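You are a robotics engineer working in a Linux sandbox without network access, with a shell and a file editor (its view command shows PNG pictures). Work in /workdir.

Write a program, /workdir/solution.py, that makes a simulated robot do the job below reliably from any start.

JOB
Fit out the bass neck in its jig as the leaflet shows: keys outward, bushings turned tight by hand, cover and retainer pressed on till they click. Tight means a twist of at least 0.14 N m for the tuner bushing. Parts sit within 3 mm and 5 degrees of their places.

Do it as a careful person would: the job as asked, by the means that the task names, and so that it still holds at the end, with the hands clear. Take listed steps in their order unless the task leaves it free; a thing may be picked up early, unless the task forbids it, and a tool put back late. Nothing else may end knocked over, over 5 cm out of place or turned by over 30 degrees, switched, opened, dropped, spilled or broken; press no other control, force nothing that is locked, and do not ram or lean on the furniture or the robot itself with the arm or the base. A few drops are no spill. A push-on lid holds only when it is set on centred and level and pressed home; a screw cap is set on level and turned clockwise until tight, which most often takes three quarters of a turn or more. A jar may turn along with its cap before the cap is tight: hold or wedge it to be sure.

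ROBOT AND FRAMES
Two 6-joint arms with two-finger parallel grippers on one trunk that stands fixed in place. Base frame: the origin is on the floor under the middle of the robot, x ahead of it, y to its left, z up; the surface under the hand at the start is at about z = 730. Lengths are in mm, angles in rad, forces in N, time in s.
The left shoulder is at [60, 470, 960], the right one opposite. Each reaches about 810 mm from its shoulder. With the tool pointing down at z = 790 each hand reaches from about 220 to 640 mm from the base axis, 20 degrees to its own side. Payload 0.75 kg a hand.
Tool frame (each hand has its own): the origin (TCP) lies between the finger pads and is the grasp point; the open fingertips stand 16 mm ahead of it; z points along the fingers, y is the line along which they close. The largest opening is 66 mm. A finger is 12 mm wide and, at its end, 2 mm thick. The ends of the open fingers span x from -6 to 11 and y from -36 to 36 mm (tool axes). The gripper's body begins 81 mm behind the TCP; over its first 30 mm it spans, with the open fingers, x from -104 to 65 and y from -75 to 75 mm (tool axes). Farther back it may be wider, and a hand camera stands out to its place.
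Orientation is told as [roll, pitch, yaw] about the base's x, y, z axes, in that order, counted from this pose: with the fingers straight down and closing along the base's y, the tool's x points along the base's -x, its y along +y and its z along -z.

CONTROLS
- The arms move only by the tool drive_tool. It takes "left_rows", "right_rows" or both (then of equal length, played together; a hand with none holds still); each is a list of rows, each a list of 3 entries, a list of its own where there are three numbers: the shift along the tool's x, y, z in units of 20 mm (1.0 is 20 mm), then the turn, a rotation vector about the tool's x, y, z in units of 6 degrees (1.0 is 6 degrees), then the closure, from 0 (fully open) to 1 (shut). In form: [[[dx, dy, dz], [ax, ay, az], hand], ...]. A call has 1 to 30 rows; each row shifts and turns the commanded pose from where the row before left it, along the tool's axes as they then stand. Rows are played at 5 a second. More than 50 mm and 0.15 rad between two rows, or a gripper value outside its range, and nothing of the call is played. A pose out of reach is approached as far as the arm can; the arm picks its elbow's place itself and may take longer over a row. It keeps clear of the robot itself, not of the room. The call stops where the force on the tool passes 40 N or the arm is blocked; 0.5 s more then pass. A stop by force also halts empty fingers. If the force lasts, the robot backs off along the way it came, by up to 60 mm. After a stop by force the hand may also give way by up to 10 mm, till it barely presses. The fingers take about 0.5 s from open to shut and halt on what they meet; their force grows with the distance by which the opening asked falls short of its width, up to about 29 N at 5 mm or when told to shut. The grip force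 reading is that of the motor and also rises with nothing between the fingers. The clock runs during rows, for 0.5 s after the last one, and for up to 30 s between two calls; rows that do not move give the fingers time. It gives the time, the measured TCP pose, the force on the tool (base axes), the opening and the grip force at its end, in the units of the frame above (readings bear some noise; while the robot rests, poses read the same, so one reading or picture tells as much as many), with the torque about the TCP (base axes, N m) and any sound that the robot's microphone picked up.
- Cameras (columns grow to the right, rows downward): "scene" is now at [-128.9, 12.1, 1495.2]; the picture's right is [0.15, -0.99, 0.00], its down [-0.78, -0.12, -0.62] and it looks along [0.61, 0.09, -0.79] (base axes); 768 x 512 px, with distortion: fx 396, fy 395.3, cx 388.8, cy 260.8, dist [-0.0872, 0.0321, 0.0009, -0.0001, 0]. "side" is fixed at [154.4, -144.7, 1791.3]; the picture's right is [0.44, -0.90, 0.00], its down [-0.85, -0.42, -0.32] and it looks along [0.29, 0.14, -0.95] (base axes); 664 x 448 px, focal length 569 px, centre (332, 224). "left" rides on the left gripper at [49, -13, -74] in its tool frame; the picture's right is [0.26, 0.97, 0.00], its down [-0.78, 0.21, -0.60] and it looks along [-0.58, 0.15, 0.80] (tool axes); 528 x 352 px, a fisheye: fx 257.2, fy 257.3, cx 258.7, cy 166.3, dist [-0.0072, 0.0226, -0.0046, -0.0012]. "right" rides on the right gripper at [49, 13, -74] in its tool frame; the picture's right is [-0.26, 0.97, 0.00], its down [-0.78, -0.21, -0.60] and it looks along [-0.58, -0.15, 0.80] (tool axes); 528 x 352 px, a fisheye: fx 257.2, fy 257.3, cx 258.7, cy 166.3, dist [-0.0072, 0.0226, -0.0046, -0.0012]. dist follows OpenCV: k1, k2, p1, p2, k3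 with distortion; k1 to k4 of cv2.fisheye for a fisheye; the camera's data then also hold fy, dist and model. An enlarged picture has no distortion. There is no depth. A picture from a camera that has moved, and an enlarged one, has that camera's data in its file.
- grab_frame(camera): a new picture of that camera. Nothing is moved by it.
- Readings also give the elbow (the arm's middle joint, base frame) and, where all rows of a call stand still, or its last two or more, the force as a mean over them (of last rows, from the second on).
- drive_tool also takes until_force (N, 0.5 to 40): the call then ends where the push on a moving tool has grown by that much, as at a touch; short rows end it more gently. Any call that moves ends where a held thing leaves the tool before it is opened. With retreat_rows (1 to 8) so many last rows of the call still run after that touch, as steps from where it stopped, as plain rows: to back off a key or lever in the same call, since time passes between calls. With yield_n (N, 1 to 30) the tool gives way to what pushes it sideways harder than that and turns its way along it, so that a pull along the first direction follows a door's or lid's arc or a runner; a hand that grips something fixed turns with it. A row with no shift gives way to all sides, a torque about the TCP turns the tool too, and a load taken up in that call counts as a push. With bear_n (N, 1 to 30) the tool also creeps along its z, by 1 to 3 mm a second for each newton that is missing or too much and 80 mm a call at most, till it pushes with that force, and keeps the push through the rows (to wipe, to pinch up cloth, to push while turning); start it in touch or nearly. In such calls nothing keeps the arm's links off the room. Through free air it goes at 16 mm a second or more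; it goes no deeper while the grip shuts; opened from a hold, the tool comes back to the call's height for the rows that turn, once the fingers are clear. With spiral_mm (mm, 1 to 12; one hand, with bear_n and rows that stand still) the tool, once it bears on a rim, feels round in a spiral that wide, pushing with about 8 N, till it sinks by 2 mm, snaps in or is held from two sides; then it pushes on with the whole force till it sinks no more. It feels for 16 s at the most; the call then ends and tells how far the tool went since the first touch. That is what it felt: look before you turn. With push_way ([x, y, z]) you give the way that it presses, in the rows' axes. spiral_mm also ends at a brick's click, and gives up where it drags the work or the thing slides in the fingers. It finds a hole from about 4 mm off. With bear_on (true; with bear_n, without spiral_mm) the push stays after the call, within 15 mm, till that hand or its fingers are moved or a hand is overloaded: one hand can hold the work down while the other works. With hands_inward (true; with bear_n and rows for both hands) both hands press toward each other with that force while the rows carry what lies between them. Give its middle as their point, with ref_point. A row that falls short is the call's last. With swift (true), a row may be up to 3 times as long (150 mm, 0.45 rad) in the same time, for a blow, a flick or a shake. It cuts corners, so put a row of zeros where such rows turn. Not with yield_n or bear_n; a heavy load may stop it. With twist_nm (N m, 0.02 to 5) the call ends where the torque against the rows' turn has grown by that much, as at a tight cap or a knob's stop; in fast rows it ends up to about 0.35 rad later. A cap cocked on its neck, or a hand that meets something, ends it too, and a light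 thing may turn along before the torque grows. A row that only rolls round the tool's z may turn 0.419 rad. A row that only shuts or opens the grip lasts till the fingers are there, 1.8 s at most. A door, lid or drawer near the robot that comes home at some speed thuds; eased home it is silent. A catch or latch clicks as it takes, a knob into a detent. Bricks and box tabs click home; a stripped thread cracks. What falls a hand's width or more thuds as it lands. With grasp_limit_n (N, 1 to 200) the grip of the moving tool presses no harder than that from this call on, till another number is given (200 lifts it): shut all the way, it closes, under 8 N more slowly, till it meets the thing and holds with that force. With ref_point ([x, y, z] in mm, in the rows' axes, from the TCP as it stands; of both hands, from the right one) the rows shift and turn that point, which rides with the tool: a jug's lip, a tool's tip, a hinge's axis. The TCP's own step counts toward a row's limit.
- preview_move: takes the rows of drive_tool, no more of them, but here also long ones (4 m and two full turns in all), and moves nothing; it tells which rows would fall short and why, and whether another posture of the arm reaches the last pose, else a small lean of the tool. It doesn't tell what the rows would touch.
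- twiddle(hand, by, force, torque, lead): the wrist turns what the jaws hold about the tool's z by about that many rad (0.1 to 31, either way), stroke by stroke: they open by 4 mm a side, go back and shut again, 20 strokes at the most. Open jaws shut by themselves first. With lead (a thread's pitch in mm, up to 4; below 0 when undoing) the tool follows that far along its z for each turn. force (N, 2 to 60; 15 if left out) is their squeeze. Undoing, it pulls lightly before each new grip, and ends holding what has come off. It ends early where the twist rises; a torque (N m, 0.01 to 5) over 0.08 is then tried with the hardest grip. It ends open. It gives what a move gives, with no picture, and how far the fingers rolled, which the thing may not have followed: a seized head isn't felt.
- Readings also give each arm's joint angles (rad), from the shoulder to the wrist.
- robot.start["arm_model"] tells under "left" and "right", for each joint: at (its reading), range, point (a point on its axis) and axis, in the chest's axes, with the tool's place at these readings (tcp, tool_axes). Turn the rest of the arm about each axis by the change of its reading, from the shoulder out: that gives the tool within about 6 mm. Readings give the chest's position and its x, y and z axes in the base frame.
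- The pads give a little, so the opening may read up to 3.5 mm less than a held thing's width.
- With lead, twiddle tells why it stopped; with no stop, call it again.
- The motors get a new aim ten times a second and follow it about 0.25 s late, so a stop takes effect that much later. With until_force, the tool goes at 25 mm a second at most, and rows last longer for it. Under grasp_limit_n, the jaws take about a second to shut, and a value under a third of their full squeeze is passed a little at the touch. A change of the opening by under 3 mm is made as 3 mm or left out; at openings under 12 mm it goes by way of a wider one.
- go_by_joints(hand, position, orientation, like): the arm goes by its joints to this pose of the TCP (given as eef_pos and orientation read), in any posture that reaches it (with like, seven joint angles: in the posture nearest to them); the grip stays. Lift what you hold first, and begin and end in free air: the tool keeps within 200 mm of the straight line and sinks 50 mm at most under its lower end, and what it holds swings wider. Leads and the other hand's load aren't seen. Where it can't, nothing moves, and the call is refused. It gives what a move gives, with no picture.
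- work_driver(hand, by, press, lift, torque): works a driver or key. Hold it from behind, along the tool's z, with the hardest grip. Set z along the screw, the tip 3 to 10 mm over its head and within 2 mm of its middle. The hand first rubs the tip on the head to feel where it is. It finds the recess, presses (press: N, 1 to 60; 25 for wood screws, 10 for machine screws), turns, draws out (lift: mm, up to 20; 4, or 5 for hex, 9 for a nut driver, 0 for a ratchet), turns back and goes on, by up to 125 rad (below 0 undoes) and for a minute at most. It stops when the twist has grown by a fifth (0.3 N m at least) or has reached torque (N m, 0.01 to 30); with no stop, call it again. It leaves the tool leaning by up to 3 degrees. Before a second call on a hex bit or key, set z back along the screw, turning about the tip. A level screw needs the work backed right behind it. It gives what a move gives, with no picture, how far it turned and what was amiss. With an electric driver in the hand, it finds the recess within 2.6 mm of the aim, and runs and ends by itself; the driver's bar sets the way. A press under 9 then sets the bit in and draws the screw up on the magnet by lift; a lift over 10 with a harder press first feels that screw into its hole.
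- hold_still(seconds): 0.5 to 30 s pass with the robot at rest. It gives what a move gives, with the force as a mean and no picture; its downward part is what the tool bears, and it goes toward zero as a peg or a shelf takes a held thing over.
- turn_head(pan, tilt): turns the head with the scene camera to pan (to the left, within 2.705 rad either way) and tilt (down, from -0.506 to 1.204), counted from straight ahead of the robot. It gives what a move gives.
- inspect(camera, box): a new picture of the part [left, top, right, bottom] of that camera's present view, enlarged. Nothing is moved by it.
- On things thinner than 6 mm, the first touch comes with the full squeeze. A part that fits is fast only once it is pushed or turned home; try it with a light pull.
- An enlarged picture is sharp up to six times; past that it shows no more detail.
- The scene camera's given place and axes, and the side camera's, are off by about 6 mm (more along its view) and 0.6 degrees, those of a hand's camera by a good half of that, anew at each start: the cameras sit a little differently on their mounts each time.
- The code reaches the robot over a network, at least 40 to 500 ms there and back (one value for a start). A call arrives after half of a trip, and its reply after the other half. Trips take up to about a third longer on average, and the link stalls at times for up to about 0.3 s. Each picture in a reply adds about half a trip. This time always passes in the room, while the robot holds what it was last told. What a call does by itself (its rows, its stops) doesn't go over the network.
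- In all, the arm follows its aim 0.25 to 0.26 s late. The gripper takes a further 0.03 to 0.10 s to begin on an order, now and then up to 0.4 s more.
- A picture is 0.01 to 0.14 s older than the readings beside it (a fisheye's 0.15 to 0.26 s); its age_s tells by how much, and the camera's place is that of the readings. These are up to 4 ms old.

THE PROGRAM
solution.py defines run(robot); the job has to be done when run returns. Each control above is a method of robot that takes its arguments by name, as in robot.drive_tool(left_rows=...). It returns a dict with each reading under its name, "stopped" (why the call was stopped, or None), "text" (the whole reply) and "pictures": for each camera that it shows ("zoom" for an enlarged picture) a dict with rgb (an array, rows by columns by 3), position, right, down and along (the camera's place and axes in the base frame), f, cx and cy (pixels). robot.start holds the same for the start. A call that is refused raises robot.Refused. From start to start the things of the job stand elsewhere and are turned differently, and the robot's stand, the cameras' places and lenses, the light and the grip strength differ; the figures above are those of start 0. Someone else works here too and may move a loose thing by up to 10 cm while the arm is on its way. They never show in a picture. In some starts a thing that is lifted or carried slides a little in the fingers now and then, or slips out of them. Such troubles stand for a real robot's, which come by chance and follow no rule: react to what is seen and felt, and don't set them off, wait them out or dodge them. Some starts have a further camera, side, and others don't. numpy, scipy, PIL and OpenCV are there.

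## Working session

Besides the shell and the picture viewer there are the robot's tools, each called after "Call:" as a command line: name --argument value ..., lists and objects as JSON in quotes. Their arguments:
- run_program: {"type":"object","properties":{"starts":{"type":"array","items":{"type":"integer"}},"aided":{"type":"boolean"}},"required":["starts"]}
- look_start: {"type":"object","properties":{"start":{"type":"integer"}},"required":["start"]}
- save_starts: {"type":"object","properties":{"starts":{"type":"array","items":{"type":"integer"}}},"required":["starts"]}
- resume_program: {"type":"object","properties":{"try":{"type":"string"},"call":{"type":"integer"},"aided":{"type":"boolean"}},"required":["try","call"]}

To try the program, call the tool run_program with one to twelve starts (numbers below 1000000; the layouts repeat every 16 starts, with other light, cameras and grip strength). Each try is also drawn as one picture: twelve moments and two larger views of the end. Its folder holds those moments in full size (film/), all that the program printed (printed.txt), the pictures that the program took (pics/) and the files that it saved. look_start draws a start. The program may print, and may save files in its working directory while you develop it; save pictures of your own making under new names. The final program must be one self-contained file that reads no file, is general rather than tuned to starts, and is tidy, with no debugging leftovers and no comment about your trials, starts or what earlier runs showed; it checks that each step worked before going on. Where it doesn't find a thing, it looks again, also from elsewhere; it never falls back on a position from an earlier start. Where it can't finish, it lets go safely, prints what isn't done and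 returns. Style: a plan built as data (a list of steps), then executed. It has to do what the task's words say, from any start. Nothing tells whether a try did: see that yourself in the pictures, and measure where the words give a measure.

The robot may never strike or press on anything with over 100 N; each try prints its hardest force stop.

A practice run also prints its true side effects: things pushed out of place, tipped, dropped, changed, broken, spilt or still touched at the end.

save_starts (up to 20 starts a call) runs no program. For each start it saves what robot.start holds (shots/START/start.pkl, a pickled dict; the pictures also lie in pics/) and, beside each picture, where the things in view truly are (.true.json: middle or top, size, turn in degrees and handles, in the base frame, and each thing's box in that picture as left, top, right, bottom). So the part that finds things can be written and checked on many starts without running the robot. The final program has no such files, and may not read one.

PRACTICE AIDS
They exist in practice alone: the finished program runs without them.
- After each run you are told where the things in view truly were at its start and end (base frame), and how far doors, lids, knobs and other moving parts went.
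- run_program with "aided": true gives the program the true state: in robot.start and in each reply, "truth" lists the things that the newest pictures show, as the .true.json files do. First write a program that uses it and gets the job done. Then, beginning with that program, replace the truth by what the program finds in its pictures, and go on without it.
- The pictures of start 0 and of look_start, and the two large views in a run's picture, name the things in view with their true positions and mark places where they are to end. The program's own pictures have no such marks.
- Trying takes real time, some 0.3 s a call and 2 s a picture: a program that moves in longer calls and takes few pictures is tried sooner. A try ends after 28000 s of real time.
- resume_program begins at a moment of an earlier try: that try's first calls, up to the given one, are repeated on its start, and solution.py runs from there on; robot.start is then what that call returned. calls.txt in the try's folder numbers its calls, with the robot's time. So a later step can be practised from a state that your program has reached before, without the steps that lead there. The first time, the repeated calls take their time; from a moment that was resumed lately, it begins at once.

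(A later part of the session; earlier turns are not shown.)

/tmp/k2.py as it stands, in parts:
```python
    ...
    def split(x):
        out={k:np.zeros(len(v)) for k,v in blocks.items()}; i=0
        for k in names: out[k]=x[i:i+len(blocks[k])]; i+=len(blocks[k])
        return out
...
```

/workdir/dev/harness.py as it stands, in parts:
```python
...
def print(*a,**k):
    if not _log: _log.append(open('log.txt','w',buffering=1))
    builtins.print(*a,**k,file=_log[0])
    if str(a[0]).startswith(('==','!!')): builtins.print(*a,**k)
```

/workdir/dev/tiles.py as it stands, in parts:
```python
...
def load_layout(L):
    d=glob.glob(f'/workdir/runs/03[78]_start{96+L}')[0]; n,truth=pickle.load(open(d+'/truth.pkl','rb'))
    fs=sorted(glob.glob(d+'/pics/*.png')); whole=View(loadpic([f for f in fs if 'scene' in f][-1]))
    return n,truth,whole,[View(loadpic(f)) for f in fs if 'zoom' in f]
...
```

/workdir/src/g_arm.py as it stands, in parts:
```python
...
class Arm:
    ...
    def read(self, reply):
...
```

```bash
cd /workdir && cat src/l_spanner.py src/m_job.py dev/harness.py dev/e17.py dev/lib.py dev/mk dev/ov dev/sub.py dev/off.py dev/tiles.py
```

```text
# ------------------------------------------------------------------- bushings

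HEX_WIDTH, SIXTH = 18.9, np.pi / 3
HEX_TIPS, CLEAR_WIDTH, TIGHT = FACE_Z + WASHER_Z + 2.0, 34.0, 0.25


class Spanner:
    """A hand that works on the bushing on one post, swinging about the post's axis."""

    def __init__(self, cell, arm, goal):
        self.cell, self.arm, self.post = cell, arm, goal[:2, 3]
        yaws = np.arange(-180, 360, 10) * DEG
        for tilt, steps in [(0, 18), (0, 12), (0, 6)] + [(tilt, 6) for tilt in range(4, 41, 4)]:
            self.tilt = tilt * DEG
            tools = np.array([self.tool(yaw) for yaw in yaws])
            costs = arm.strain(tools)
            for k in np.flatnonzero(np.isfinite(costs)):
                if cell.room(shifted(tools[k], 25 * Z), CLEAR_WIDTH, cap=4.0) < 3:
                    costs[k] = np.inf
            sums = np.lib.stride_tricks.sliding_window_view(costs, steps + 1).sum(1)
            if np.isfinite(sums.min()):
                self.end, self.start = yaws[np.argmin(sums)], yaws[np.argmin(sums) + steps]
                return
        raise Trouble("a post is out of reach")

    def tool(self, yaw, height=HEX_TIPS, lead=None):
        """The fingertips are at this height beside the post; upright, they turn by the wrist alone."""
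        lead = (6.0 if self.tilt else 0.0) if lead is None else lead
        return tool_at((*self.post, height), yaw, self.tilt) @ at(-lead, 0, -TIP[2])

    def path(self, first, last, step=0.14):
        return [self.arm.joints(self.tool(yaw)) for yaw in np.linspace(first, last, int(abs(last - first) / step) + 2)[1:]]

    def come_over(self, T, width):
        self.arm.closure = 1 - width / OPENING
        self.cell.travel(self.arm, shifted(T, 28 * Z))

    def jiggle(self, yaw):
        """Shake the washer under a loose bushing, so that the bushing's tube can drop through it."""
        arm, middle = self.arm, (self.start + self.end) / 2
        T = self.tool(middle + wrap(yaw - middle, SIXTH), FACE_Z + 2.9 * np.sin(self.tilt), 6.0 if self.tilt else 3.7)
        self.come_over(T, CLEAR_WIDTH)
        arm.follow(arm.line(T, 6), pushing(1))
        arm.grip(0)
        if abs(arm.width - 20.5) < 1.2:
            arm.wiggle(shifted(T, 3 * Z), 1.8, 0.0)
        arm.grip(CLEAR_WIDTH)
        arm.move(shifted(T, 32 * Z), 9)

    def twist(self):
        """The torque that the wrist feels against a clockwise turn."""
        return -self.arm.moment @ tool_reading(self.arm.reply, self.arm.hand)[:3, 2]

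    def tighten(self, yaw):
        """Run the bushing down stroke by stroke, and go on in small steps once it resists."""
        arm, turned, snug = self.arm, 0.0, False
        yaw = self.start - (self.start - yaw) % SIXTH
        self.come_over(self.tool(yaw), CLEAR_WIDTH)
        arm.settle(self.tool(yaw), 1.0, 4)
        trim = arm.trim.copy()
        for _ in range(50):
            first, twists = yaw, []
            if not snug:
                snug = arm.follow(self.path(yaw, self.end), pushing(2.5 * (turned < np.pi)), 0, twist_nm=0.13)
                yaw = self.end + wrap(yaw_of(arm.tool @ pose(DOWN)) - self.end) if snug else self.end
            while snug and yaw > self.end + DEG:
                arm.trim, yaw = trim.copy(), max(yaw - 4 * DEG, self.end)
                arm.follow([arm.joints(self.tool(yaw))], width=0)
                twists.append(self.twist())
                if len(twists) > 1 and min(twists[-2:]) > TIGHT and abs(arm.width + 1 - HEX_WIDTH) < 1.2:
                    arm.grip(CLEAR_WIDTH)
                    return arm.move(shifted(arm.tool, 30 * Z), 9)
            snug = snug and (len(twists) < 8 or max(twists[-4:]) > 0.13)
            turned += (first - yaw) * (abs(arm.width + 1 - HEX_WIDTH) < 1.2)
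            if turned > 7 * 2 * np.pi:
                break
            arm.trim, back = trim.copy(), self.path(yaw, self.start)
            arm.follow(back, width=CLEAR_WIDTH)
            trim += 0.4 * np.clip(back[-1] - arm.q, -0.008, 0.008)
            yaw, miss = self.start, gap(self.tool(self.start), arm.tool)
            arm.trim = trim.copy()
            if length(miss[:2]) > 2.5 or not -1.4 < miss[2] < 1.8:
                arm.settle(self.tool(yaw), 1.0, 4)
                trim = arm.trim.copy()
        arm.grip(CLEAR_WIDTH)
        arm.move(shifted(arm.tool, 30 * Z), 9)
        raise Trouble("a bushing does not get tight")
# -------------------------------------------------------------------- the job

POCKETS = [at(JIG_X + x, y, POCKET_Z, 0 if x > 0 else np.pi) for x, y in HOLES]
NECK_HOME, HEADSTOCK = at(JIG_X, 0, NECK_Z), np.array([0, -255.0, 0])


class Fitter(Hands):
    """The steps of the leaflet. Each raises Trouble unless it is seen to have worked."""

    def accept(self, arm, part, goal, shift, tilt=90):
        """Count a part as fitted once it is seen at its goal."""
        if not self.look(arm, part.centre, part, spread(3, 3, 8, 8)):
            raise Lost(f"the {part.kind} is not seen where it was put")
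        miss = gap(goal, part.T)
        if length(miss[:3]) > shift or length(miss[3:5]) > tilt * DEG:
            raise Trouble(f"the {part.kind} does not sit right")
        part.fitted = True

    def vacant(self, kind, goals):
        taken = [part.T[:2, 3] for part in self.parts(kind, True)]
        return [T for T in goals if all(length(T[:2, 3] - place) > 20 for place in taken)]

    def fit_tuner(self):
        arm, part, goal = self.bring("tuner", self.vacant("tuner", POCKETS))
        self.seat(arm, goal, PLATE_Z - POCKET_Z, 2.3)
        arm.follow(arm.line(self.holding_at(arm, goal), 2), pushing(3))
        self.release(arm, goal, spread(0.5, 1.5, 3, 1.5))
        self.accept(arm, part, goal, 1.5, 3.5)

    def fit_neck(self):
        """One hand holds the neck where it balances; the other's camera watches the holes meet the posts."""
        arm, neck, goal = self.bring("neck", [NECK_HOME])
        head, rim = apply(goal, HEADSTOCK), POCKET_Z + POST_TOP - NECK_Z
        watcher, T = self.vantage(head + 50 * Z, 70, 0, -15, [other for other in self.arms.values() if other is not arm], 45)
        watcher.closure, watcher.parked = 0.0, False
        self.cross(watcher, T)
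        self.bearings(watcher, head, 300, neck)

        def watch():
            self.check_hold(arm, apply(neck.T, HEADSTOCK + HEAD_Z * Z), watcher, 300)
            return apply(neck.T, HEADSTOCK) - head

        arm.move(self.holding_at(arm, pose(goal[:3, :3], neck.T[:3, 3] * (1, 1, 0)), NECK_Z + rim + 16), 8)
        self.check_hold(arm, size=340)
        arm.follow(arm.paced([arm.q, *arm.line(self.holding_at(arm, goal, rim + 16), 30)], 12))
        watch()
        for attempt in range(5):
            arm.settle(self.holding_at(arm, goal, rim + 7), 1.2, 3, apply(self.belief[neck], HEADSTOCK))
            if length(watch()[:2]) < 2.0:
                arm.move(self.holding_at(arm, goal, rim - 13), 3)
                if watch()[2] < rim - 5:
                    break
                arm.move(shifted(arm.tool, 24 * Z), 4)
        else:
            raise Trouble("the neck does not go over the posts")
        arm.move(self.holding_at(arm, goal, 2), 3)
        for attempt in range(6):
            if watch()[2] < 1.2:
                break
            arm.stir(self.holding_at(arm, goal), 1.5 + 0.4 * attempt, pushing(4))
        self.release(arm, goal, about(head, goal, (0.7, 0.7, 2, 0.3, 0.5, 0.1)))
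        self.bearings(arm, neck.centre, 340)
        for swing in (-70, 70, 0):
            self.visit(head + HEAD_Z * Z, 70, swing, 0, arms=[watcher], size=300)
        if max(length(apply(neck.T, end) - apply(goal, end)) / most for end, most in ((HEADSTOCK, 1.6), (290 * Y, 3.0))) > 1:
            raise Trouble("the neck does not sit right")
        neck.fitted = True

    def posts(self, kind, height, turns):
        """The poses at this height on the posts that have no part of this kind yet."""
        return self.vacant(kind, [at(*tuner.T[:2, 3], height, turn) for tuner in self.parts("tuner", True) for turn in turns])

    def slide_on(self, arm, goal, height):
        """Put the held part over its post and down to so high above the goal, as far as the fingers allow."""
        part = arm.held
        self.seat(arm, goal, POCKET_Z + POST_TOP - goal[2, 3], 3.0, 2.5)
        height = max(height, self.free_rise(arm, goal))
        for attempt in range(5):
            arm.move(self.holding_at(arm, goal, max(height, part.T[2, 3] - goal[2, 3] - 12) - 0.7), 3)
            above = part.T[2, 3] - goal[2, 3]
            if above < height + 2 + 0.5 * attempt:
                return
            if arm.force[2] > 3:
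                arm.stir(self.holding_at(arm, goal, above - 2), 1.5, pushing(1))
        raise Trouble(f"the {part.kind} sticks on its post")

    def fit_washer(self):
        arm, part, goal = self.bring("washer", self.posts("washer", FACE_Z, [0]))
        self.slide_on(arm, goal, 0.0)
        self.release(arm, goal, spread(1.0, 0.5, 1, 1))
        self.accept(arm, part, goal, 2.8)

    def height_of(self, arm, part, goal):
        """How far a bushing is seen to stand above its goal."""
        part.put(pose(rz(yaw_of(part.T)), goal[:3, 3] + 5 * Z), spread(0.4, 4, 1, 15))
        if not self.look(arm, part.centre, part):
            raise Lost("a bushing is not seen on its post")
        return part.T[2, 3] - goal[2, 3]

    def fit_bushing(self):
        arm, part, goal = self.bring("bushing", self.posts("bushing", FACE_Z + WASHER_Z - TUBE_Z, TURNS[:4]))
        self.slide_on(arm, goal, TUBE_Z + 0.5)
        self.release(arm, shifted(goal, 7.5 * Z), spread(0.4, 3, 1, 10))
        self.height_of(arm, part, goal)
        part.fitted, self.loose_bushing = True, (arm, part, goal)

    def tighten_bushing(self):
        arm, part, goal = self.loose_bushing
        spanner = Spanner(self, arm, goal)
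        for _ in range(8):
            if part.T[2, 3] - goal[2, 3] < 6.5:
                break
            spanner.jiggle(yaw_of(part.T))
            self.height_of(arm, part, goal)
        else:
            raise Trouble("a bushing does not pass its washer")
        try:
            spanner.tighten(yaw_of(part.T))
        finally:
            height = self.height_of(arm, part, goal)
        if height > 1.8:
            raise Trouble("a bushing is not down on its washer")

    def insert(self, kind, homes, rim, sink):
        """Put a part into its hole in the neck, whose rim it meets so high above its home."""
        arm, part, goal = self.bring(kind, [self.neck.T @ T for T in homes])
        self.seat(arm, goal, rim, sink)
        arm.follow(arm.line(self.holding_at(arm, goal, self.free_rise(arm, goal)), 2), pushing(3))
        self.release(arm, goal, spread(0.4, 1.5, 2, 1))
        return arm, part, goal

    def fit_nut(self):
        homes = [at(0, NUT_Y, SLOT_Z, turn) for turn in (0, np.pi)]
        self.accept(*self.insert("nut", homes, BOARD_Z - SLOT_Z, 3.5), 2.0, 4.5)

    def click_in(self, kind, home, rim):
        arm, part, goal = self.insert(kind, [home], rim, 3.0)
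        if not self.look(arm, part.centre, part, spread(3, 3, 8, 8)):
            raise Lost(f"the {kind} is not seen where it was put")
        if length(gap(goal, part.T)[:3] * (1, 1, 0.4)) > 2:
            raise Trouble(f"the {kind} is not in its hole")
        arm, clicked = self.press(part)
        if not clicked:
            raise Trouble(f"the {kind} does not click")
        part.put(goal, spread(0.4, 1, 1, 1))
        self.accept(arm, part, goal, 2.5)

    def fit_cover(self):
        self.click_in("cover", at(0, COVER_Y, HEAD_Z - TAB_Z), TAB_Z)

    def fit_retainer(self):
        self.click_in("retainer", at(*RETAINER_XY, HEAD_Z - PIN_Z), PIN_Z)
# ------------------------------------------------------------ dev harness
import pickle, os, sys, time, types
np.set_printoptions(precision=2,suppress=True,linewidth=200)
class Proxy:
    def __init__(s,robot): s.robot=robot; s.start=robot.start; s.Refused=robot.Refused; s.calls=0; s.truth=robot.start.get('truth'); s.t=robot.start['t']
    def __getattr__(s,name):
        f=getattr(s.robot,name)
        def call(**k):
            r=f(**k); s.calls+=1; s.last=r; s.truth=r.get('truth') or s.truth; s.t=r.get('t',s.t)
            if name in('inspect','grab_frame'): p=next(iter(r['pictures'].values())); s.picture={**p,'rgb':cv2.imencode('.png',np.asarray(p['rgb']))[1]}
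            for line in r['text'].split('\n'):
                if any(w in line.lower() for w in ('sound','click','thud','crack','heard')): print('   [%d] %s'%(s.calls,line[:200]))
            return r
        return call
class _P(pickle.Pickler):
    def persistent_id(s,o):
        if isinstance(o,Proxy): return ('robot',)
        if isinstance(o,Shape):
            for k,v in SHAPES.items():
                if v is o: return ('shape',k)
        if isinstance(o,(type,types.FunctionType)) and globals().get(o.__name__) is o and o.__module__==Shape.__module__: return ('g',o.__name__)
class _U(pickle.Unpickler):
    def persistent_load(s,p): return s.robot if p[0]=='robot' else SHAPES[p[1]] if p[0]=='shape' else globals()[p[1]]
def checkpoint(cell,name,**extra):
    rb=cell.robot
    with open(f'state_{name}.pkl','wb') as f: _P(f).dump((cell,extra,rb.calls,rb.start,rb.truth))
    print(f'== checkpoint {name} call {rb.calls} t {rb.t}')
def restore(robot,path):
    with open(path,'rb') as f:
        u=_U(f); u.robot=robot; cell,extra,robot.calls,robot.start,robot.truth=u.load()
    for a in cell.arms.values():
        if a.trim.ndim==2: a.trim=np.zeros(6); a.synced=True
        a.phase=getattr(a,'phase',0.); a.clicks=getattr(a,'clicks',0); a.oriented=getattr(a,'oriented',True)
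    if not hasattr(cell,'leads'):
        cell.leads=[]; cell.kit_place=None; cell.neck=cell.things[[t.kind for t in cell.things].index('neck')]
        for t in cell.things: t.sure=True
    return cell,extra
def overlay(view,items,txt=None):
    im=view.rgb[...,::-1].copy()
    for shape,T,others in items:
        t=Trace(view,shape,T,others,most=1200)
        if not len(t.uv): continue
        for u,q in zip(t.uv,t.support()):
            cv2.circle(im,(int(u[0]*16),int(u[1]*16)),10,(255,255,0) if q>.4 else (0,0,255),-1,cv2.LINE_AA,4)
    if txt: cv2.putText(im,txt,(5,15),0,.5,(0,255,255))
    return im
def shot(cell,view,txt=''):
    items=[(t.shape,t.T,[(o.shape,o.T) for o in cell.things if o is not t]) for t in cell.things]
    cv2.imwrite(f'ov_{cell.robot.calls:04d}.jpg',overlay(view,items,f'{cell.robot.calls} {txt}'),[1,88])
def six(g): return '['+' '.join('%.2f'%v for v in g[:3])+' | '+' '.join('%.1f'%(v/DEG) for v in g[3:])+']'
def truth_list(rb,n):
    out=[]
    for t in (rb.truth['things'] if isinstance(rb.truth,dict) else rb.truth):
        c=np.array(t['centre'])-(n[0],n[1],740); z=t['foot_top_z'][0]-740; y=t['yaw']*DEG; k=t['name'].split()[-1]
        if k=='tuner': y+=np.pi/2; c=c-rz(y)@(21.3,-6.8,0)
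        if k in('nut','neck'): y+=np.pi/2
        out.append((k,at(c[0],c[1],z,y),t))
    return out
def truth_setup(cell):
    rb=cell.robot; things=rb.truth['things'] if isinstance(rb.truth,dict) else rb.truth
    cell.n=n=[t['centre'] for t in things if 'neck' in t['name']][0][:2]
    for a in cell.arms.values(): a.stand(inv(at(n[0],n[1],740)))
    for k,T,t in truth_list(rb,n):
        if t['tilt']<3: cell.things.append(Thing(k,cell.belief,T,spread(1,.1,.1,.3 if k=='neck' else 3)))
def traced(cls,name,show):
    f=getattr(cls,name)
    def g(s,*a,**k):
        pre=show(s,None,True,*a,**k); r=f(s,*a,**k); show(s,(r,pre),False,*a,**k); return r
    setattr(cls,name,g)
_line=[]
def _measure(s,r,before,view,thing,*a,**k):
    if before: return thing.T.copy()
    f,T0=r
    if f.span>120 or thing.kind not in('kit','neck'): _line.append(f'{thing.kind}:{f.score:.2f}/{f.span:.0f}'+('' if f.found else '!')+(' d'+six(gap(T0,thing.T)) if thing.kind!='kit' and length(gap(T0,thing.T)*[1,1,1,30,30,30])>.8 else ''))
    s._view=view
def _look(s,r,before,arm,*a,**k):
    if before: _line.clear(); s._in=getattr(s,'_in',0)+1; return
    s._in-=1
    if not s._in:
        print(f'  [{s.robot.calls}] look {arm.hand[0]}',*_line); shot(s,s._view); v=s._view; del s._view
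        pickle.dump(dict(T=v.T,blind=np.packbits(v.blind),pic=s.robot.picture,things=[(t.kind,t.T,t.sure,t.fitted) for t in s.things]),open(f'view_{s.robot.calls:04d}.pkl','wb'))
def _examine(s,r,before,kind,foot):
    if before: return time.process_time(),s.robot.calls,list(s.things)
    new=[t for t in s.things if t not in r[1][2]]
    print(f'[{s.robot.calls}] examine {kind}',foot.round(),'->',[(t.kind,t.T[:3,3].round(1),'up',t.T[2,:3].round(2),round(yaw_of(t.T)/DEG)) for t in new],_line[-1:],f'calls {s.robot.calls-r[1][1]} cpu {time.process_time()-r[1][0]:.1f}')
    if hasattr(s,'_view'): shot(s,s._view,'examined'); del s._view
def _survey(s,r,before):
    if before: return time.process_time()
    print(f'[{s.robot.calls}] t={s.robot.t} survey cpu {time.process_time()-r[1]:.0f} neck',six(gap(np.eye(4),s.neck.T)))
    for k in LOOSE: print('    ',k,*[f'{l.worth:.0f}{"*" if l.thing else ""}@({l.foot[0]:.0f},{l.foot[1]:.0f},{l.foot[2]:.0f})' +(f't{np.degrees(np.arccos(np.clip(l.T[2,2],-1,1))):.0f}' if l.T[2,2]<.99 else '') for l in s.leads if l.kind==k])
def _settle(s,r,before,T,*a,**k):
    if before: return s.robot.calls
    print(f'  [{s.robot.calls}] settle {s.robot.calls-r[1]}x',gap(T,s.tool)[:3])
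def _move(s,r,before,T,*a,**k):
    if not before: print(f'  [{s.robot.calls}] move',gap(T,s.tool)[:3],'F',s.force)
def _follow(s,r,before,path,wrench=0.,*a,**k):
    if not before and (np.any(wrench) or a or 'width' in k): print(f'  [{s.robot.calls}] push',gap(s.place_of(path[-1]),s.tool)[:3],'F',s.force,'w',s.width,'Mz %.2f'%(-s.moment@tool_reading(s.reply,s.hand)[:3,2]),'STOP' if r[0] else '')
def _grip(s,r,before,w,*a,**k):
    if not before: print(f'  [{s.robot.calls}] grip {w:.0f} ->',s.width,s.reply[s.hand+'_finger_force'])
def _plan(s,r,before,*a,**k):
    if before: return time.process_time()
    c=r[0]; U=s.part.T@c.grip; V=c.goal@c.grip; tl=lambda U:round(angle_between(U[:3,2],-Z)/DEG*np.sign(-U[2,0]))
    print(f'[{s.cell.robot.calls}] t={s.cell.robot.t} plan {s.part.kind} {c.arm.hand} n={c.count} from',s.part.T[:3,3].round(),'to',c.goal[:3,3].round(),f'tilt {tl(U)} {tl(V)} w={c.pinch.width} d={c.pinch.depth} cpu {time.process_time()-r[1]:.1f}')
for _c,_n,_f in ((Cell,'measure',_measure),(Cell,'look',_look),(Cell,'bearings',_look),(Scout,'examine',_examine),(Scout,'survey',_survey),(Arm,'settle',_settle),(Arm,'move',_move),(Arm,'follow',_follow),(Arm,'grip',_grip),(Planner,'plan',_plan)): traced(_c,_n,_f)
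import builtins
_log=[]
def print(*a,**k):
    if not _log: _log.append(open('log.txt','w',buffering=1))
    builtins.print(*a,**k,file=_log[0])
    if str(a[0]).startswith(('==','!!')): builtins.print(*a,**k)
def run(robot):
    cell,_=restore(Proxy(robot),'/workdir/runs/036_start5/state_bush.pkl')
    cell.forget(cell.parts('bushing')+cell.parts('nut'))
    stand=Arm.stand; Arm.stand=lambda s,b:None
    place=Scout.place_kit; Scout.place_kit=lambda s,T:setattr(s,'kit_place',T)
    cell.neck.fitted=True
    cell.survey()
    checkpoint(cell,'surveyed')
    for step in (cell.fit_nut,cell.fit_cover,cell.fit_retainer):
        try: step(); print('==',step.__name__,'ok',cell.robot.t)
        except Trouble as e:
            print('!!',step.__name__,e,cell.robot.t)
            for a in cell.arms.values():
                if not a.parked: cell.let_go(a)
        checkpoint(cell,step.__name__)
import glob, pickle, json, time, os, sys
for _f in sorted(glob.glob('/workdir/src/[a-z]_*.py')): exec(compile(open(_f).read(),_f,'exec'))
exec(open('/workdir/dev/plot.py').read())
np.set_printoptions(precision=2,suppress=True,linewidth=200)
def loadpic(f):
    p=json.load(open(f[:-4]+'.json')); p['rgb']=cv2.imread(f)[...,::-1].copy(); return p
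def overlay(view,items,others=(),k=1,box=None,txt=None,gamma=1,col=None):
    im=view.rgb[...,::-1].copy()
    if gamma!=1: im=(255*(im/255)**gamma).astype(np.uint8)
    x0=y0=0
    if box is not None:
        x0,y0,x1,y1=[int(b) for b in box]; x0=max(x0,0);y0=max(y0,0); im=im[y0:y1,x0:x1]
    if k!=1: im=cv2.resize(im,None,fx=k,fy=k,interpolation=cv2.INTER_CUBIC)
    for shape,T in items:
        t=Trace(view,shape,T,others,most=3000)
        if not len(t.uv): continue
        s=t.support()
        for u,q in zip(t.uv,s):
            p=((u-(x0,y0)+.5)*k-.5)*16
            cv2.circle(im,(int(p[0]),int(p[1])),10,col or ((255,255,0) if q>.4 else (0,0,255)),-1,cv2.LINE_AA,4)
    if txt: cv2.putText(im,txt,(5,15),0,.5,(0,255,255))
    return im
def bundle(build,par,free,shots,blurs=(4,3,2,1.5,1,1),sig=3.0,verbose=True,shared=None):
    """build(par)->Shape with a fixed row topology (use RAW rows). shots: list of dict(view,T,cov,others)."""
    par=dict(par); par0=dict(par)
    for s in shots: s.setdefault('prior',s['T'].copy())
    class Fixed:
        counts=None
    orig=Shape.line
    def make(p,record):
        if record: Fixed.counts=[]
        it=iter(Fixed.counts)
        def line(self,a,b,face,other,smooth=False,weight=1.0):
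            a,b=np.asarray(a,float),np.asarray(b,float); size=length(b-a)
            if record: n=max(1,int(round(size/self.step))); Fixed.counts.append(n)
            else: n=next(it)
            for k in range(n): self.rows.append(np.r_[a+(b-a)*(k+.5)/n,(b-a)/size,face,other,smooth,weight*size/n])
            return self
        Shape.line=line; done=Shape.done
        raw=[]
        def d(self): raw.append(np.array(self.rows)[:,:3]); return done(self) if record else self
        Shape.done=d
        try: S=build(p)
        finally: Shape.line=orig; Shape.done=done
        return S,raw[-1]
    from scipy.spatial import cKDTree
    n=len(free)
    for blur in blurs:
        S,raw=make(par,True); tree=cKDTree(raw)
        dP=np.stack([(make({**par,k:par[k]+.01},False)[1]-raw)/.01 for k in free],-1) if n else np.zeros(raw.shape+(0,))
        trs=[]
        for s in shots:
            for v in s.get('views',[s.get('view')]):
                t=Trace(v,S,s['T'],s.get('others',()),most=1500).search(2.5*blur+2)
                if not len(t.uv): continue
                idx=tree.query(t.points)[1]
                Jp=np.einsum('ni,nik->nk',t.jacobian[:,:3]@s['T'][:3,:3],dP[idx]); trs.append(([id(x) for x in shots].index(id(s)),t,Jp))
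        m=0 if shared is None else len(shared); N=n+6*len(shots)+m; x=np.zeros(N)
        for _ in range(6):
            H=np.zeros((N,N)); b=np.zeros(N)
            H[:n,:n]+=np.eye(n)/sig**2; b[:n]+=(np.array([par0[k]-par[k] for k in free])-x[:n])/sig**2
            for j,s in enumerate(shots):
                sl=slice(n+6*j,n+6*j+6); F=np.linalg.inv(s['cov']); ix=np.r_[n+6*j+np.arange(6),N-m+np.arange(m)]; A=np.c_[np.eye(6),-s['G']] if m else np.eye(6)
                H[np.ix_(ix,ix)]+=A.T@F@A; b[ix]+=A.T@F@(gap(s['T'],s['prior'])-A@x[ix])
            if m: H[N-m:,N-m:]+=np.diag(1/shared**2); b[N-m:]-=x[N-m:]/shared**2
            for j,t,Jp in trs:
                ix=np.r_[np.arange(n),n+6*j+np.arange(6)]; J=np.c_[Jp,t.jacobian]
                miss,sure=t.pull(J@x[ix],np.hypot(blur,.15*t.scale)); w=sure*t.span/12/(.15*blur**2+(.1*t.scale)**2)
                H[np.ix_(ix,ix)]+=J.T@(J*w[:,None]); b[ix]+=J.T@(w*miss)
            x+=np.linalg.solve(H,b)
        for i,k in enumerate(free): par[k]+=x[i]
        for j,s in enumerate(shots): s['T']=nudged(s['T'],x[n+6*j:n+6*j+6])
    sd=np.sqrt(np.diag(np.linalg.inv(H)))
    if verbose: print(' '.join(f'{k}={par[k]:.2f}±{sd[i]:.2f}' for i,k in enumerate(free)))
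    return par,build(par)
def ortho(view,T,x0,x1,y0,y1,z,k,step=10,gamma=1):
    Xs,Ys=np.meshgrid(x1-(np.arange((x1-x0)*k)+.5)/k,y1-(np.arange((y1-y0)*k)+.5)/k,indexing='ij')
    uv=view.project(apply(T,np.stack([Xs,Ys,Xs*0+z],-1))).astype(np.float32)
    a=cv2.remap(view.rgb,uv[...,0],uv[...,1],cv2.INTER_CUBIC)[...,::-1].copy()
    if gamma!=1: a=(255*(a/255)**gamma).astype(np.uint8)
    for x in range(x0,x1+1,step): cv2.putText(a,str(x),(2,int((x1-x)*k)+4),0,.35,(0,255,255))
    for y in range(y0,y1+1,step): cv2.putText(a,str(y),(int((y1-y)*k)-14,12),0,.3,(0,255,255))
    for x in range(x0,x1+1,step):
        for y in range(y0,y1+1,step): cv2.circle(a,(int((y1-y)*k),int((x1-x)*k)),1,(0,0,255),-1)
    return a
def ray(view,uv):
    from scipy.optimize import least_squares
    r=least_squares(lambda a: view.pixels(np.r_[a,1.])-uv,np.zeros(2)); return view.T[:3,:3]@unit(np.r_[r.x,1])
def crop(view,box,k,gamma=1,step=20):
    x0,y0,x1,y1=box; im=view.rgb[y0:y1,x0:x1,::-1]; im=(255*(im/255)**gamma).astype(np.uint8)
    im=cv2.resize(im,None,fx=k,fy=k,interpolation=cv2.INTER_CUBIC)
    xs=range(-(-x0//step)*step,x1,step); ys=range(-(-y0//step)*step,y1,step)
    for x in xs: cv2.putText(im,str(x),(int((x-x0+.5)*k)-10,12),0,.35,(0,255,255))
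    for y in ys: cv2.putText(im,str(y),(2,int((y-y0+.5)*k)+4),0,.35,(0,255,255))
    for x in xs:
        for y in ys: cv2.circle(im,(int((x-x0+.5)*k),int((y-y0+.5)*k)),1,(0,0,255),-1)
    return im
def triangulate(obs):
    A=np.zeros((3,3)); b=np.zeros(3); R=[]
    for v,uv in obs:
        d=ray(v,np.array(uv,float)); M=np.eye(3)-np.outer(d,d); A+=M; b+=M@v.eye; R.append((M,v.eye))
    p=np.linalg.solve(A,b); return p,[round(length(M@(p-e)),2) for M,e in R]
def saved(run,call):
    d=pickle.load(open(glob.glob(f'/workdir/runs/{run}*')[0]+f'/view_{call:04d}.pkl','rb')); v=View({**d['pic'],'rgb':cv2.imdecode(d['pic']['rgb'],1)}); v.T=d['T']
    v.blind=np.unpackbits(d['blind'])[:v.blind.size].reshape(v.blind.shape).copy(); v.things=d['things']; v.call=call; return v
def saved_all(run,a=0,b=9999): return [saved(run,c) for c in sorted(int(f[-8:-4]) for f in glob.glob(glob.glob(f'/workdir/runs/{run}*')[0]+'/view_*.pkl')) if a<=c<=b]
#!/bin/bash
# mk EXPERIMENT.py : solution.py = sources + harness + experiment
cd /workdir; { for f in src/[a-y]_*.py dev/harness.py "$@"; do cat $f; echo; echo; done; } > solution.py; python -c "import ast;ast.parse(open('/workdir/solution.py').read())"
#!/usr/bin/env python
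# ov RUN [first last [cols [size]]] or ov RUN n1,n2,n3 : montage of overlays -> /tmp/a.png
import sys,glob,cv2,re
exec(open('/workdir/dev/plot.py').read())
d=glob.glob('/workdir/runs/'+sys.argv[1]+'*')[0]; fs=sorted(glob.glob(d+'/ov_*.jpg')); num=lambda f:int(re.findall(r'ov_(\d+)',f)[0]); a=sys.argv[2:]
if a and ',' in a[0]: want=[int(x) for x in a[0].split(',') if x]; fs=[f for f in fs if num(f) in want]; a=[0,0]+a[1:]
elif a: fs=[f for f in fs if int(a[0])<=num(f)<=int(a[1])]
cols=int(a[2]) if len(a)>2 else 4; size=int(a[3]) if len(a)>3 else 400
ims=[cv2.imread(f) for f in fs[:24]]; ims=[cv2.resize(i,None,fx=size/i.shape[1],fy=size/i.shape[1],interpolation=cv2.INTER_AREA) for i in ims]
grid(ims,min(cols,len(ims)),'/tmp/a.png'); print([num(f) for f in fs])
def sub(f,a,b):
    f='/workdir/'+f; s=open(f).read(); assert s.count(a)==1,(f,a,s.count(a)); open(f,'w').write(s.replace(a,b))
def cut(f,a,b,new):
    """replace from marker a up to (not including) marker b (None = end)"""
    f='/workdir/'+f; s=open(f).read(); assert s.count(a)==1,(f,a,s.count(a)); i=s.index(a); j=len(s) if b is None else s.index(b,i+1); open(f,'w').write(s[:i]+new+s[j:])
exec(open('/workdir/dev/lib.py').read()); exec(open('/workdir/dev/harness.py').read())
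print=builtins.print
class R: start=dict(t=0); Refused=None
def state(p): return restore(Proxy(R()),glob.glob('/workdir/runs/'+p)[0])
exec(open('/workdir/dev/lib.py').read())
def load_layout(L):
    d=glob.glob(f'/workdir/runs/03[78]_start{96+L}')[0]; n,truth=pickle.load(open(d+'/truth.pkl','rb'))
    fs=sorted(glob.glob(d+'/pics/*.png')); whole=View(loadpic([f for f in fs if 'scene' in f][-1]))
    return n,truth,whole,[View(loadpic(f)) for f in fs if 'zoom' in f]
def in_kit(L):
    n,truth,whole,tiles=load_layout(L); K=pickle.load(open('/workdir/dev/K.pkl','rb'))[L]
    for v in [whole]+tiles: v.T=inv(K)@v.T
    tr=[(t['name'].split()[-1],np.array(t['centre'])-(*n,740),t['yaw'],t['tilt']) for t in truth]
    return tr,whole,tiles
CENTRES=[np.array([x,y,8.]) for x in (-35,115,265,415) for y in range(-540,461,200)]
```

```bash
cd /workdir && python - <<'E'
exec(open('dev/tiles.py').read())
for L in (5,0,7,11,12,13,14,15,8):
    n,truth,whole,tiles=load_layout(L)
    print('L',L,n)
    for t in truth:
        k=t['name'].split()[-1]
        if k in('cover','retainer','nut') or (k=='bushing' and t['tilt']>3):
            print('  ',{a:(b if a!='centre' else list(np.round(np.array(b)-(*n,740),1))) for a,b in t.items() if a not in('box','boxes')})
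E
tail -30 runs/040_start5/log.txt | cut -c1-220; cat runs/040_start5/printed.txt | tail -20
```

```text
L 5 [344.0, 45.0]
   {'name': 'bone nut', 'centre': [np.float64(14.0), np.float64(-360.0), np.float64(4.0)], 'size': [5.0, 45.0, 9.0], 'yaw': 92.0, 'tilt': 0, 'foot_top_z': [740.0, 749.0]}
L 0 [394.0, 95.0]
   {'name': 'bone nut', 'centre': [np.float64(19.0), np.float64(-443.0), np.float64(4.0)], 'size': [5.0, 45.0, 9.0], 'yaw': -146.0, 'tilt': 0, 'foot_top_z': [740.0, 749.0]}
L 7 [394.0, 46.0]
   {'name': 'bone nut', 'centre': [np.float64(201.0), np.float64(-394.0), np.float64(4.0)], 'size': [5.0, 45.0, 9.0], 'yaw': -35.0, 'tilt': 0, 'foot_top_z': [740.0, 749.0]}
   {'name': 'tuner bushing', 'centre': [np.float64(185.0), np.float64(-542.0), np.float64(-2.0)], 'size': [22.0, 19.0, 17.0], 'yaw': -15.0, 'tilt': 70, 'foot_top_z': [722.0, 755.0]}
L 11 [294.0, 145.0]
   {'name': 'bone nut', 'centre': [np.float64(-58.0), np.float64(-432.0), np.float64(4.0)], 'size': [5.0, 45.0, 9.0], 'yaw': -123.0, 'tilt': 0, 'foot_top_z': [740.0, 749.0]}
L 12 [444.0, 46.0]
   {'name': 'bone nut', 'centre': [np.float64(-23.0), np.float64(-422.0), np.float64(4.0)], 'size': [5.0, 45.0, 9.0], 'yaw': 90.0, 'tilt': 0, 'foot_top_z': [740.0, 749.0]}
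L 13 [344.0, 145.0]
   {'name': 'bone nut', 'centre': [np.float64(-56.0), np.float64(-411.0), np.float64(4.0)], 'size': [5.0, 45.0, 9.0], 'yaw': -7.0, 'tilt': 0, 'foot_top_z': [740.0, 749.0]}
L 14 [344.0, 195.0]
   {'name': 'bone nut', 'centre': [np.float64(-73.0), np.float64(-386.0), np.float64(-6.0)], 'size': [5.0, 45.0, 9.0], 'yaw': 169.0, 'tilt': 0, 'foot_top_z': [730.0, 739.0]}
L 15 [294.0, 195.0]
   {'name': 'bone nut', 'centre': [np.float64(-49.0), np.float64(-397.0), np.float64(4.0)], 'size': [5.0, 45.0, 9.0], 'yaw': 52.0, 'tilt': 0, 'foot_top_z': [740.0, 749.0]}
L 8 [344.0, 195.0]
   {'name': 'bone nut', 'centre': [np.float64(10.0), np.float64(-498.0), np.float64(-6.0)], 'size': [5.0, 45.0, 9.0], 'yaw': 92.0, 'tilt': 0, 'foot_top_z': [730.0, 739.0]}
   {'name': 'tuner bushing', 'centre': [np.float64(74.0), np.float64(-525.0), np.float64(-2.0)], 'size': [22.0, 19.0, 17.0], 'yaw': 15.0, 'tilt': 180, 'foot_top_z': [730.0, 747.0]}
  [849] settle 3x [-0.14  0.39  0.57]
  [850] look r kit:0.92/717 retainer:0.60/431
  [852] grip 0 -> 14.5 30.4
  [853] move [0.36 0.33 0.77] F [ 2.8  0.2 -0.7]
  [854] look r kit:0.95/528 retainer:0.58/318 d[0.71 -0.07 -0.06 | 0.1 -1.3 0.2]
  [856] look r kit:0.91/496 neck:0.87/782 retainer:0.65/300
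  [858] settle 2x [-0.46 -0.31  1.12]
  [859] look r kit:0.94/484 neck:0.85/767 retainer:0.70/306
  [860] move [-1.29 -0.84 -0.47] F [ 0.3  1.6 -0.7]
  [861] push [-0.86 -0.52  1.47] F [-5.5 -3.7  3.7] w 14.5 Mz 0.02 
  [862] push [-0.44 -0.26  1.45] F [0.3 0.7 3.7] w 14.5 Mz 0.03 
  [863] push [0.45 0.23 1.62] F [-1.5 -1.5  0.8] w 14.5 Mz -0.02 
  [864] push [ 0.01 -0.63 -4.09] F [ 1.   1.  -1.3] w 14.5 Mz -0.02 
  [865] push [ 0.64 -0.37  1.49] F [-2.  -2.1  5.4] w 14.5 Mz -0.04 
  [866] grip 24 -> 23.5 0.0
  [867] move [-1.07 -0.51 -1.43] F [ 0.9  0.6 -1.2]
  [868] look r kit:0.94/472 neck:0.87/754 retainer:0.76/381 d[0.61 -0.03 2.53 | 0.2 -0.3 0.0]
  [870] look r kit:0.95/474 neck:0.89/713
  [872] settle 2x [-0.39 -0.42  0.41]
  [873] move [0.77 0.65 0.84] F [-3.5 -3.9  1.3]
  [874] push [0.47 0.5  1.68] F [-3.35 -3.1   6.47] w 0.0 Mz -0.06 
   [875] heard: snap
  [875] push [0.49 0.48 0.59] F [ 2.29  1.48 12.02] w 0.0 Mz -0.04 
  [876] push [0.26 0.33 0.58] F [ 3.45  2.48 15.99] w 0.0 Mz -0.04 
  [877] push [0.25 0.36 0.49] F [ 0.97 -0.24 21.83] w 0.0 Mz -0.10 
  [878] push [0.15 0.38 0.4 ] F [ 0.33 -0.33 25.22] w 0.0 Mz -0.08 
  [879] push [0.15 0.37 0.2 ] F [ 5.73  3.35 31.64] w 0.0 Mz -0.04 
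!! fit_retainer the right arm stopped in row 4 (right hand): the force on the tool passed its limit at 42 N (the readings are from after the stop); the commanded pose is now the measured one 2158.7
  [881] grip 12 -> 12.0 0.0
== checkpoint fit_retainer call 882 t 2162.8
solution.py:1474: RuntimeWarning: Mean of empty slice.
  if np.sum(taken, 0).astype(bool).mean() < 0.3:
numpy/_core/_methods.py:144: RuntimeWarning: invalid value encountered in scalar divide
  ret = ret.dtype.type(ret / rcount)
== checkpoint surveyed call 700 t 1634.3
!! fit_nut no way is seen to carry the nut 2017.4
== checkpoint fit_nut call 820 t 2038.5
!! fit_cover the cover is not in its hole 2083.2
== checkpoint fit_cover call 844 t 2088.6
!! fit_retainer the right arm stopped in row 4 (right hand): the force on the tool passed its limit at 42 N (the readings are from after the stop); the commanded pose is now the measured one 2158.7
== checkpoint fit_retainer call 882 t 2162.8
```

```bash
cd /workdir && python - <<'E'
exec(open('dev/tiles.py').read())
n,truth,whole,tiles=load_layout(5)
for t in truth: print(t['name'],np.round(np.array(t['centre'])-(*n,740),1),t['size'],t['yaw'],t['tilt'],t['foot_top_z'])
E
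ls runs/040_start5 | head -50; cat runs/040_start5/calls.txt | sed -n '695,705p'; ls runs/040_start5/pics | wc -l
```

```text
bass neck [ 0.  0. 13.] [659.0, 84.0, 26.0] -90.0 0 [740.0, 766.0]
bass tuner [282. 336.  26.] [39.0, 69.0, 52.0] 45.0 0 [740.0, 791.0]
tuner washer [ 72. 230.   9.] [21.0, 21.0, 2.0] -90.0 0 [748.0, 750.0]
bass tuner [246. 233.  26.] [39.0, 69.0, 52.0] -90.0 0 [740.0, 791.0]
tuner washer [ 72. 174.   9.] [21.0, 21.0, 2.0] -90.0 0 [748.0, 750.0]
bass tuner [246. 171.  26.] [39.0, 69.0, 52.0] -90.0 0 [740.0, 791.0]
tuner washer [ 72. 118.   9.] [21.0, 21.0, 2.0] -90.0 0 [748.0, 750.0]
bass tuner [246. 109.  26.] [39.0, 69.0, 52.0] -90.0 0 [740.0, 791.0]
tuner washer [72. 62.  9.] [21.0, 21.0, 2.0] -90.0 0 [748.0, 750.0]
bass tuner [246.  47.  26.] [39.0, 69.0, 52.0] -90.0 0 [740.0, 791.0]
tuner washer [72.  6.  9.] [21.0, 21.0, 2.0] -90.0 0 [748.0, 750.0]
bone nut [  14. -360.    4.] [5.0, 45.0, 9.0] 92.0 0 [740.0, 749.0]
tuner bushing [  61. -372.    8.] [22.0, 19.0, 17.0] -4.0 0 [740.0, 757.0]
tuner bushing [ 109. -448.    8.] [22.0, 19.0, 17.0] -90.0 0 [740.0, 757.0]
tuner bushing [ 160. -421.    8.] [22.0, 19.0, 17.0] 120.0 0 [740.0, 757.0]
tuner bushing [ 197. -448.    8.] [22.0, 19.0, 17.0] -90.0 0 [740.0, 757.0]
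calls.txt
film
film.png
log.txt
ov_0702.jpg
ov_0704.jpg
ov_0734.jpg
ov_0736.jpg
ov_0738.jpg
ov_0742.jpg
ov_0746.jpg
ov_0748.jpg
ov_0750.jpg
ov_0752.jpg
ov_0754.jpg
ov_0756.jpg
ov_0758.jpg
ov_0760.jpg
ov_0762.jpg
ov_0764.jpg
ov_0766.jpg
ov_0768.jpg
ov_0772.jpg
ov_0776.jpg
ov_0778.jpg
ov_0780.jpg
ov_0782.jpg
ov_0786.jpg
ov_0788.jpg
ov_0792.jpg
ov_0794.jpg
ov_0796.jpg
ov_0800.jpg
ov_0802.jpg
ov_0804.jpg
ov_0806.jpg
ov_0810.jpg
ov_0812.jpg
ov_0814.jpg
ov_0816.jpg
ov_0818.jpg
ov_0822.jpg
ov_0826.jpg
ov_0830.jpg
ov_0832.jpg
ov_0836.jpg
ov_0842.jpg
ov_0846.jpg
ov_0850.jpg
ov_0854.jpg
695 1643.4 s inspect
696 1643.8 s inspect
697 1644.1 s inspect
698 1644.5 s inspect
699 1644.8 s inspect
700 1645.1 s inspect
701 1669.9 s drive_tool
702 1670.2 s inspect
703 1674.2 s drive_tool
704 1674.4 s inspect
705 1679.6 s drive_tool
202
```

```bash
cd /workdir && cat dev/views012.py; grep -n "cover\|retainer" runs/040_start5/log.txt | cut -c1-200 | head -60; ls dev/*.pkl
```

```text
exec(open('/workdir/dev/lib.py').read())
def views012(use=('kit',)):
    log=pickle.load(open('/workdir/runs/012_start10/log.pkl','rb'))
    class Fake:
        start=pickle.load(open('/workdir/shots/10/start.pkl','rb'))
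        def inspect(s,camera,box): return {'pictures':{'zoom':s.pic}}
    rb=Fake(); c=Cell(rb); B=c.belief
    [a.stand(inv(at(296,93,741,.005))) for a in c.arms.values()]
    neck=Thing('neck',B,np.eye(4),spread(.3,.1,.05,.1)); c.things.append(neck); V={}
    for rep in range(2):
      for h,order in (('right',list(range(16,96,2))),('left',list(range(130,178,2))+list(range(96,130,2)))):
        a=c.arms[h]
        if not rep: a.read(log[order[0]]['r']); rb.pic=log[order[0]]['pic']; c.measure_fingers(a)
        for n,i in enumerate(order):
            a.read(log[i]['r']); v=c.placed(View(log[i+rep]['pic']),a)
            for x in (c.kit,neck):
                if x.kind in use: c.measure(v,x,.55)
            v.tag=log[i]['tag']; V[i+rep]=v
    return V,c
def fit_params(build,par,views,T=np.eye(4),others=(),blurs=(3,2,1.5,1,1),poses=None):
    """fit shape parameters (and optionally a pose) with fixed cameras"""
    from scipy.spatial import cKDTree
    par=dict(par); keys=list(par); orig=Shape.line; done=Shape.done; counts=[]
    def make(p,record):
        if record: counts.clear()
        it=iter(counts); raw=[]
        def line(self,a,b,face,other,smooth=False,weight=1.0,bright=0):
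            a,b=np.asarray(a,float),np.asarray(b,float); size=length(b-a)
            if record: n=max(1,int(round(size/self.step))); counts.append(n)
            else: n=next(it)
            for k in range(n): self.rows.append(np.r_[a+(b-a)*(k+.5)/n,(b-a)/size,face,other,smooth,weight*size/n,bright])
            return self
        def d(self): raw.append(np.array(self.rows)[:,:3]); return done(self) if record else self
        Shape.line=line; Shape.done=d
        try: S=build(**p)
        finally: Shape.line=orig; Shape.done=done
        return S,raw[-1]
    p0=dict(par); n=len(keys)
    for blur in blurs:
        S,raw=make(par,True); tree=cKDTree(raw); dP=np.stack([(make({**par,k:par[k]+.01},False)[1]-raw)/.01 for k in keys],-1); trs=[]
        for v in views:
            U=getattr(v,'pose',T); t=Trace(v,S,U,others,most=1500).search(2.5*blur+2)
            if len(t.uv): trs.append((t,np.einsum('ni,nik->nk',t.jacobian[:,:3]@U[:3,:3],dP[tree.query(t.points)[1]])))
        x=np.zeros(n)
        for _ in range(5):
            H=np.eye(n)/4; b=(np.array([p0[k]-par[k] for k in keys])-x)/4
            for t,J in trs:
                miss,sure=t.pull(J@x,np.hypot(blur,.2*t.scale)); w=sure*t.span/12/(.15*blur**2+(.12*t.scale)**2); H+=J.T@(J*w[:,None]); b+=J.T@(w*miss)
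            x+=np.linalg.solve(H,b)
        for i,k in enumerate(keys): par[k]+=x[i]
    print(' '.join(f'{k}={par[k]:.2f}±{s:.2f}' for k,s in zip(keys,np.sqrt(np.diag(np.linalg.inv(H))))))
    return par,make(par,True)[0]
def cached012():
    log=pickle.load(open('/workdir/runs/012_start10/log.pkl','rb')); V={}
    for k,(T,b) in pickle.load(open('/workdir/dev/V012.pkl','rb')).items():
        v=V[k]=View(log[k]['pic']); v.T,v.blind=T,b
    return V
def seeing(V,p,far=170): return [v for k,v in V.items() if k%2 and v.within(v.project(p),40) and length(v.eye-p)<far]
def close(v,p,r,items=(),size=300,txt=None):
    u=v.project(p); r=r*v.f[0]/length(v.eye-p); x0,y0=max(0,int(u[0]-r)),max(0,int(u[1]-r))
    return overlay(v,items,k=size/(2*r),box=(x0,y0,x0+2*r,y0+2*r),txt=txt)
6:     cover 74*@(-28,-493,-7)
7:     retainer 58*@(80,-445,-6) 13@(-21,-449,-0)t61
17:     cover 75*@(-28,-493,-8)
18:     retainer 58*@(80,-445,-7) 13@(-21,-449,-0)t61
27:[748] examine retainer [ -21. -449.   -0.] -> [('washer', array([ -11.5, -449.2,    5.3]), 'up', array([-0.59,  0.01,  0.81]), 0)] ['washer:0.04/328!'] calls 6 cpu 19.9
32:[754] examine cover [ -28. -493.   -8.] -> [('cover', array([ -31.2, -489. ,   -2.5]), 'up', array([0.03, 0.01, 1.  ]), 54)] ['cover:0.69/313 d[0.24 0.46 -0.52 | 0.9 -0.6 -0.2]'] calls 4 cpu 21.7
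35:[758] examine retainer [  80. -445.   -7.] -> [('retainer', array([  75.3, -441. ,   -0.3]), 'up', array([0., 0., 1.]), 4)] ['retainer:0.59/301 d[0.06 0.25 -0.01 | 0.0 -0.0 1.5]'] calls 4 cpu 16.9
66:[820] t=2038.5 plan cover right n=1 from [ -31. -489.   -3.] to [ 145. -162.   33.] tilt 2 0 w=31.4 d=0.6 cpu 0.3
67:  [822] look r kit:0.95/354 cover:0.75/552
69:  [826] look r kit:0.95/370 cover:0.74/538
72:  [830] look r kit:0.96/318 cover:0.75/470 d[0.77 0.34 1.06 | -0.3 -0.0 -0.3]
73:  [832] look r kit:0.89/353 neck:0.83/842 cover:0.74/439 d[0.34 -0.01 -0.02 | -0.1 -1.5 -0.6]
75:  [836] look r kit:0.91/358 neck:0.81/725 cover:0.78/454
81:  [842] look r kit:0.90/360 neck:0.73/802 cover:0.64/475 d[1.05 -0.53 4.17 | -0.1 -6.4 1.1]
82:!! fit_cover the cover is not in its hole 2083.2
84:== checkpoint fit_cover call 844 t 2088.6
85:[844] t=2088.6 plan retainer right n=1 from [  75. -441.   -0.] to [ 132. -200.   32.] tilt 0 0 w=16 d=3.0 cpu 0.1
86:  [846] look r kit:0.93/728 retainer:0.60/384
88:  [850] look r kit:0.92/717 retainer:0.60/431
91:  [854] look r kit:0.95/528 retainer:0.58/318 d[0.71 -0.07 -0.06 | 0.1 -1.3 0.2]
92:  [856] look r kit:0.91/496 neck:0.87/782 retainer:0.65/300
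94:  [859] look r kit:0.94/484 neck:0.85/767 retainer:0.70/306
103:  [868] look r kit:0.94/472 neck:0.87/754 retainer:0.76/381 d[0.61 -0.03 2.53 | 0.2 -0.3 0.0]
114:!! fit_retainer the right arm stopped in row 4 (right hand): the force on the tool passed its limit at 42 N (the readings are from after the stop); the commanded pose is now the measured one 2158.
116:== checkpoint fit_retainer call 882 t 2162.8
dev/D0.pkl
dev/D1.pkl
dev/D10.pkl
dev/D11.pkl
dev/D12.pkl
dev/D13.pkl
dev/D14.pkl
dev/D15.pkl
dev/D2.pkl
dev/D3.pkl
dev/D4.pkl
dev/D5.pkl
dev/D6.pkl
dev/D7.pkl
dev/D8.pkl
dev/D9.pkl
dev/K.pkl
dev/P012.pkl
dev/V012.pkl
dev/m3.pkl
```

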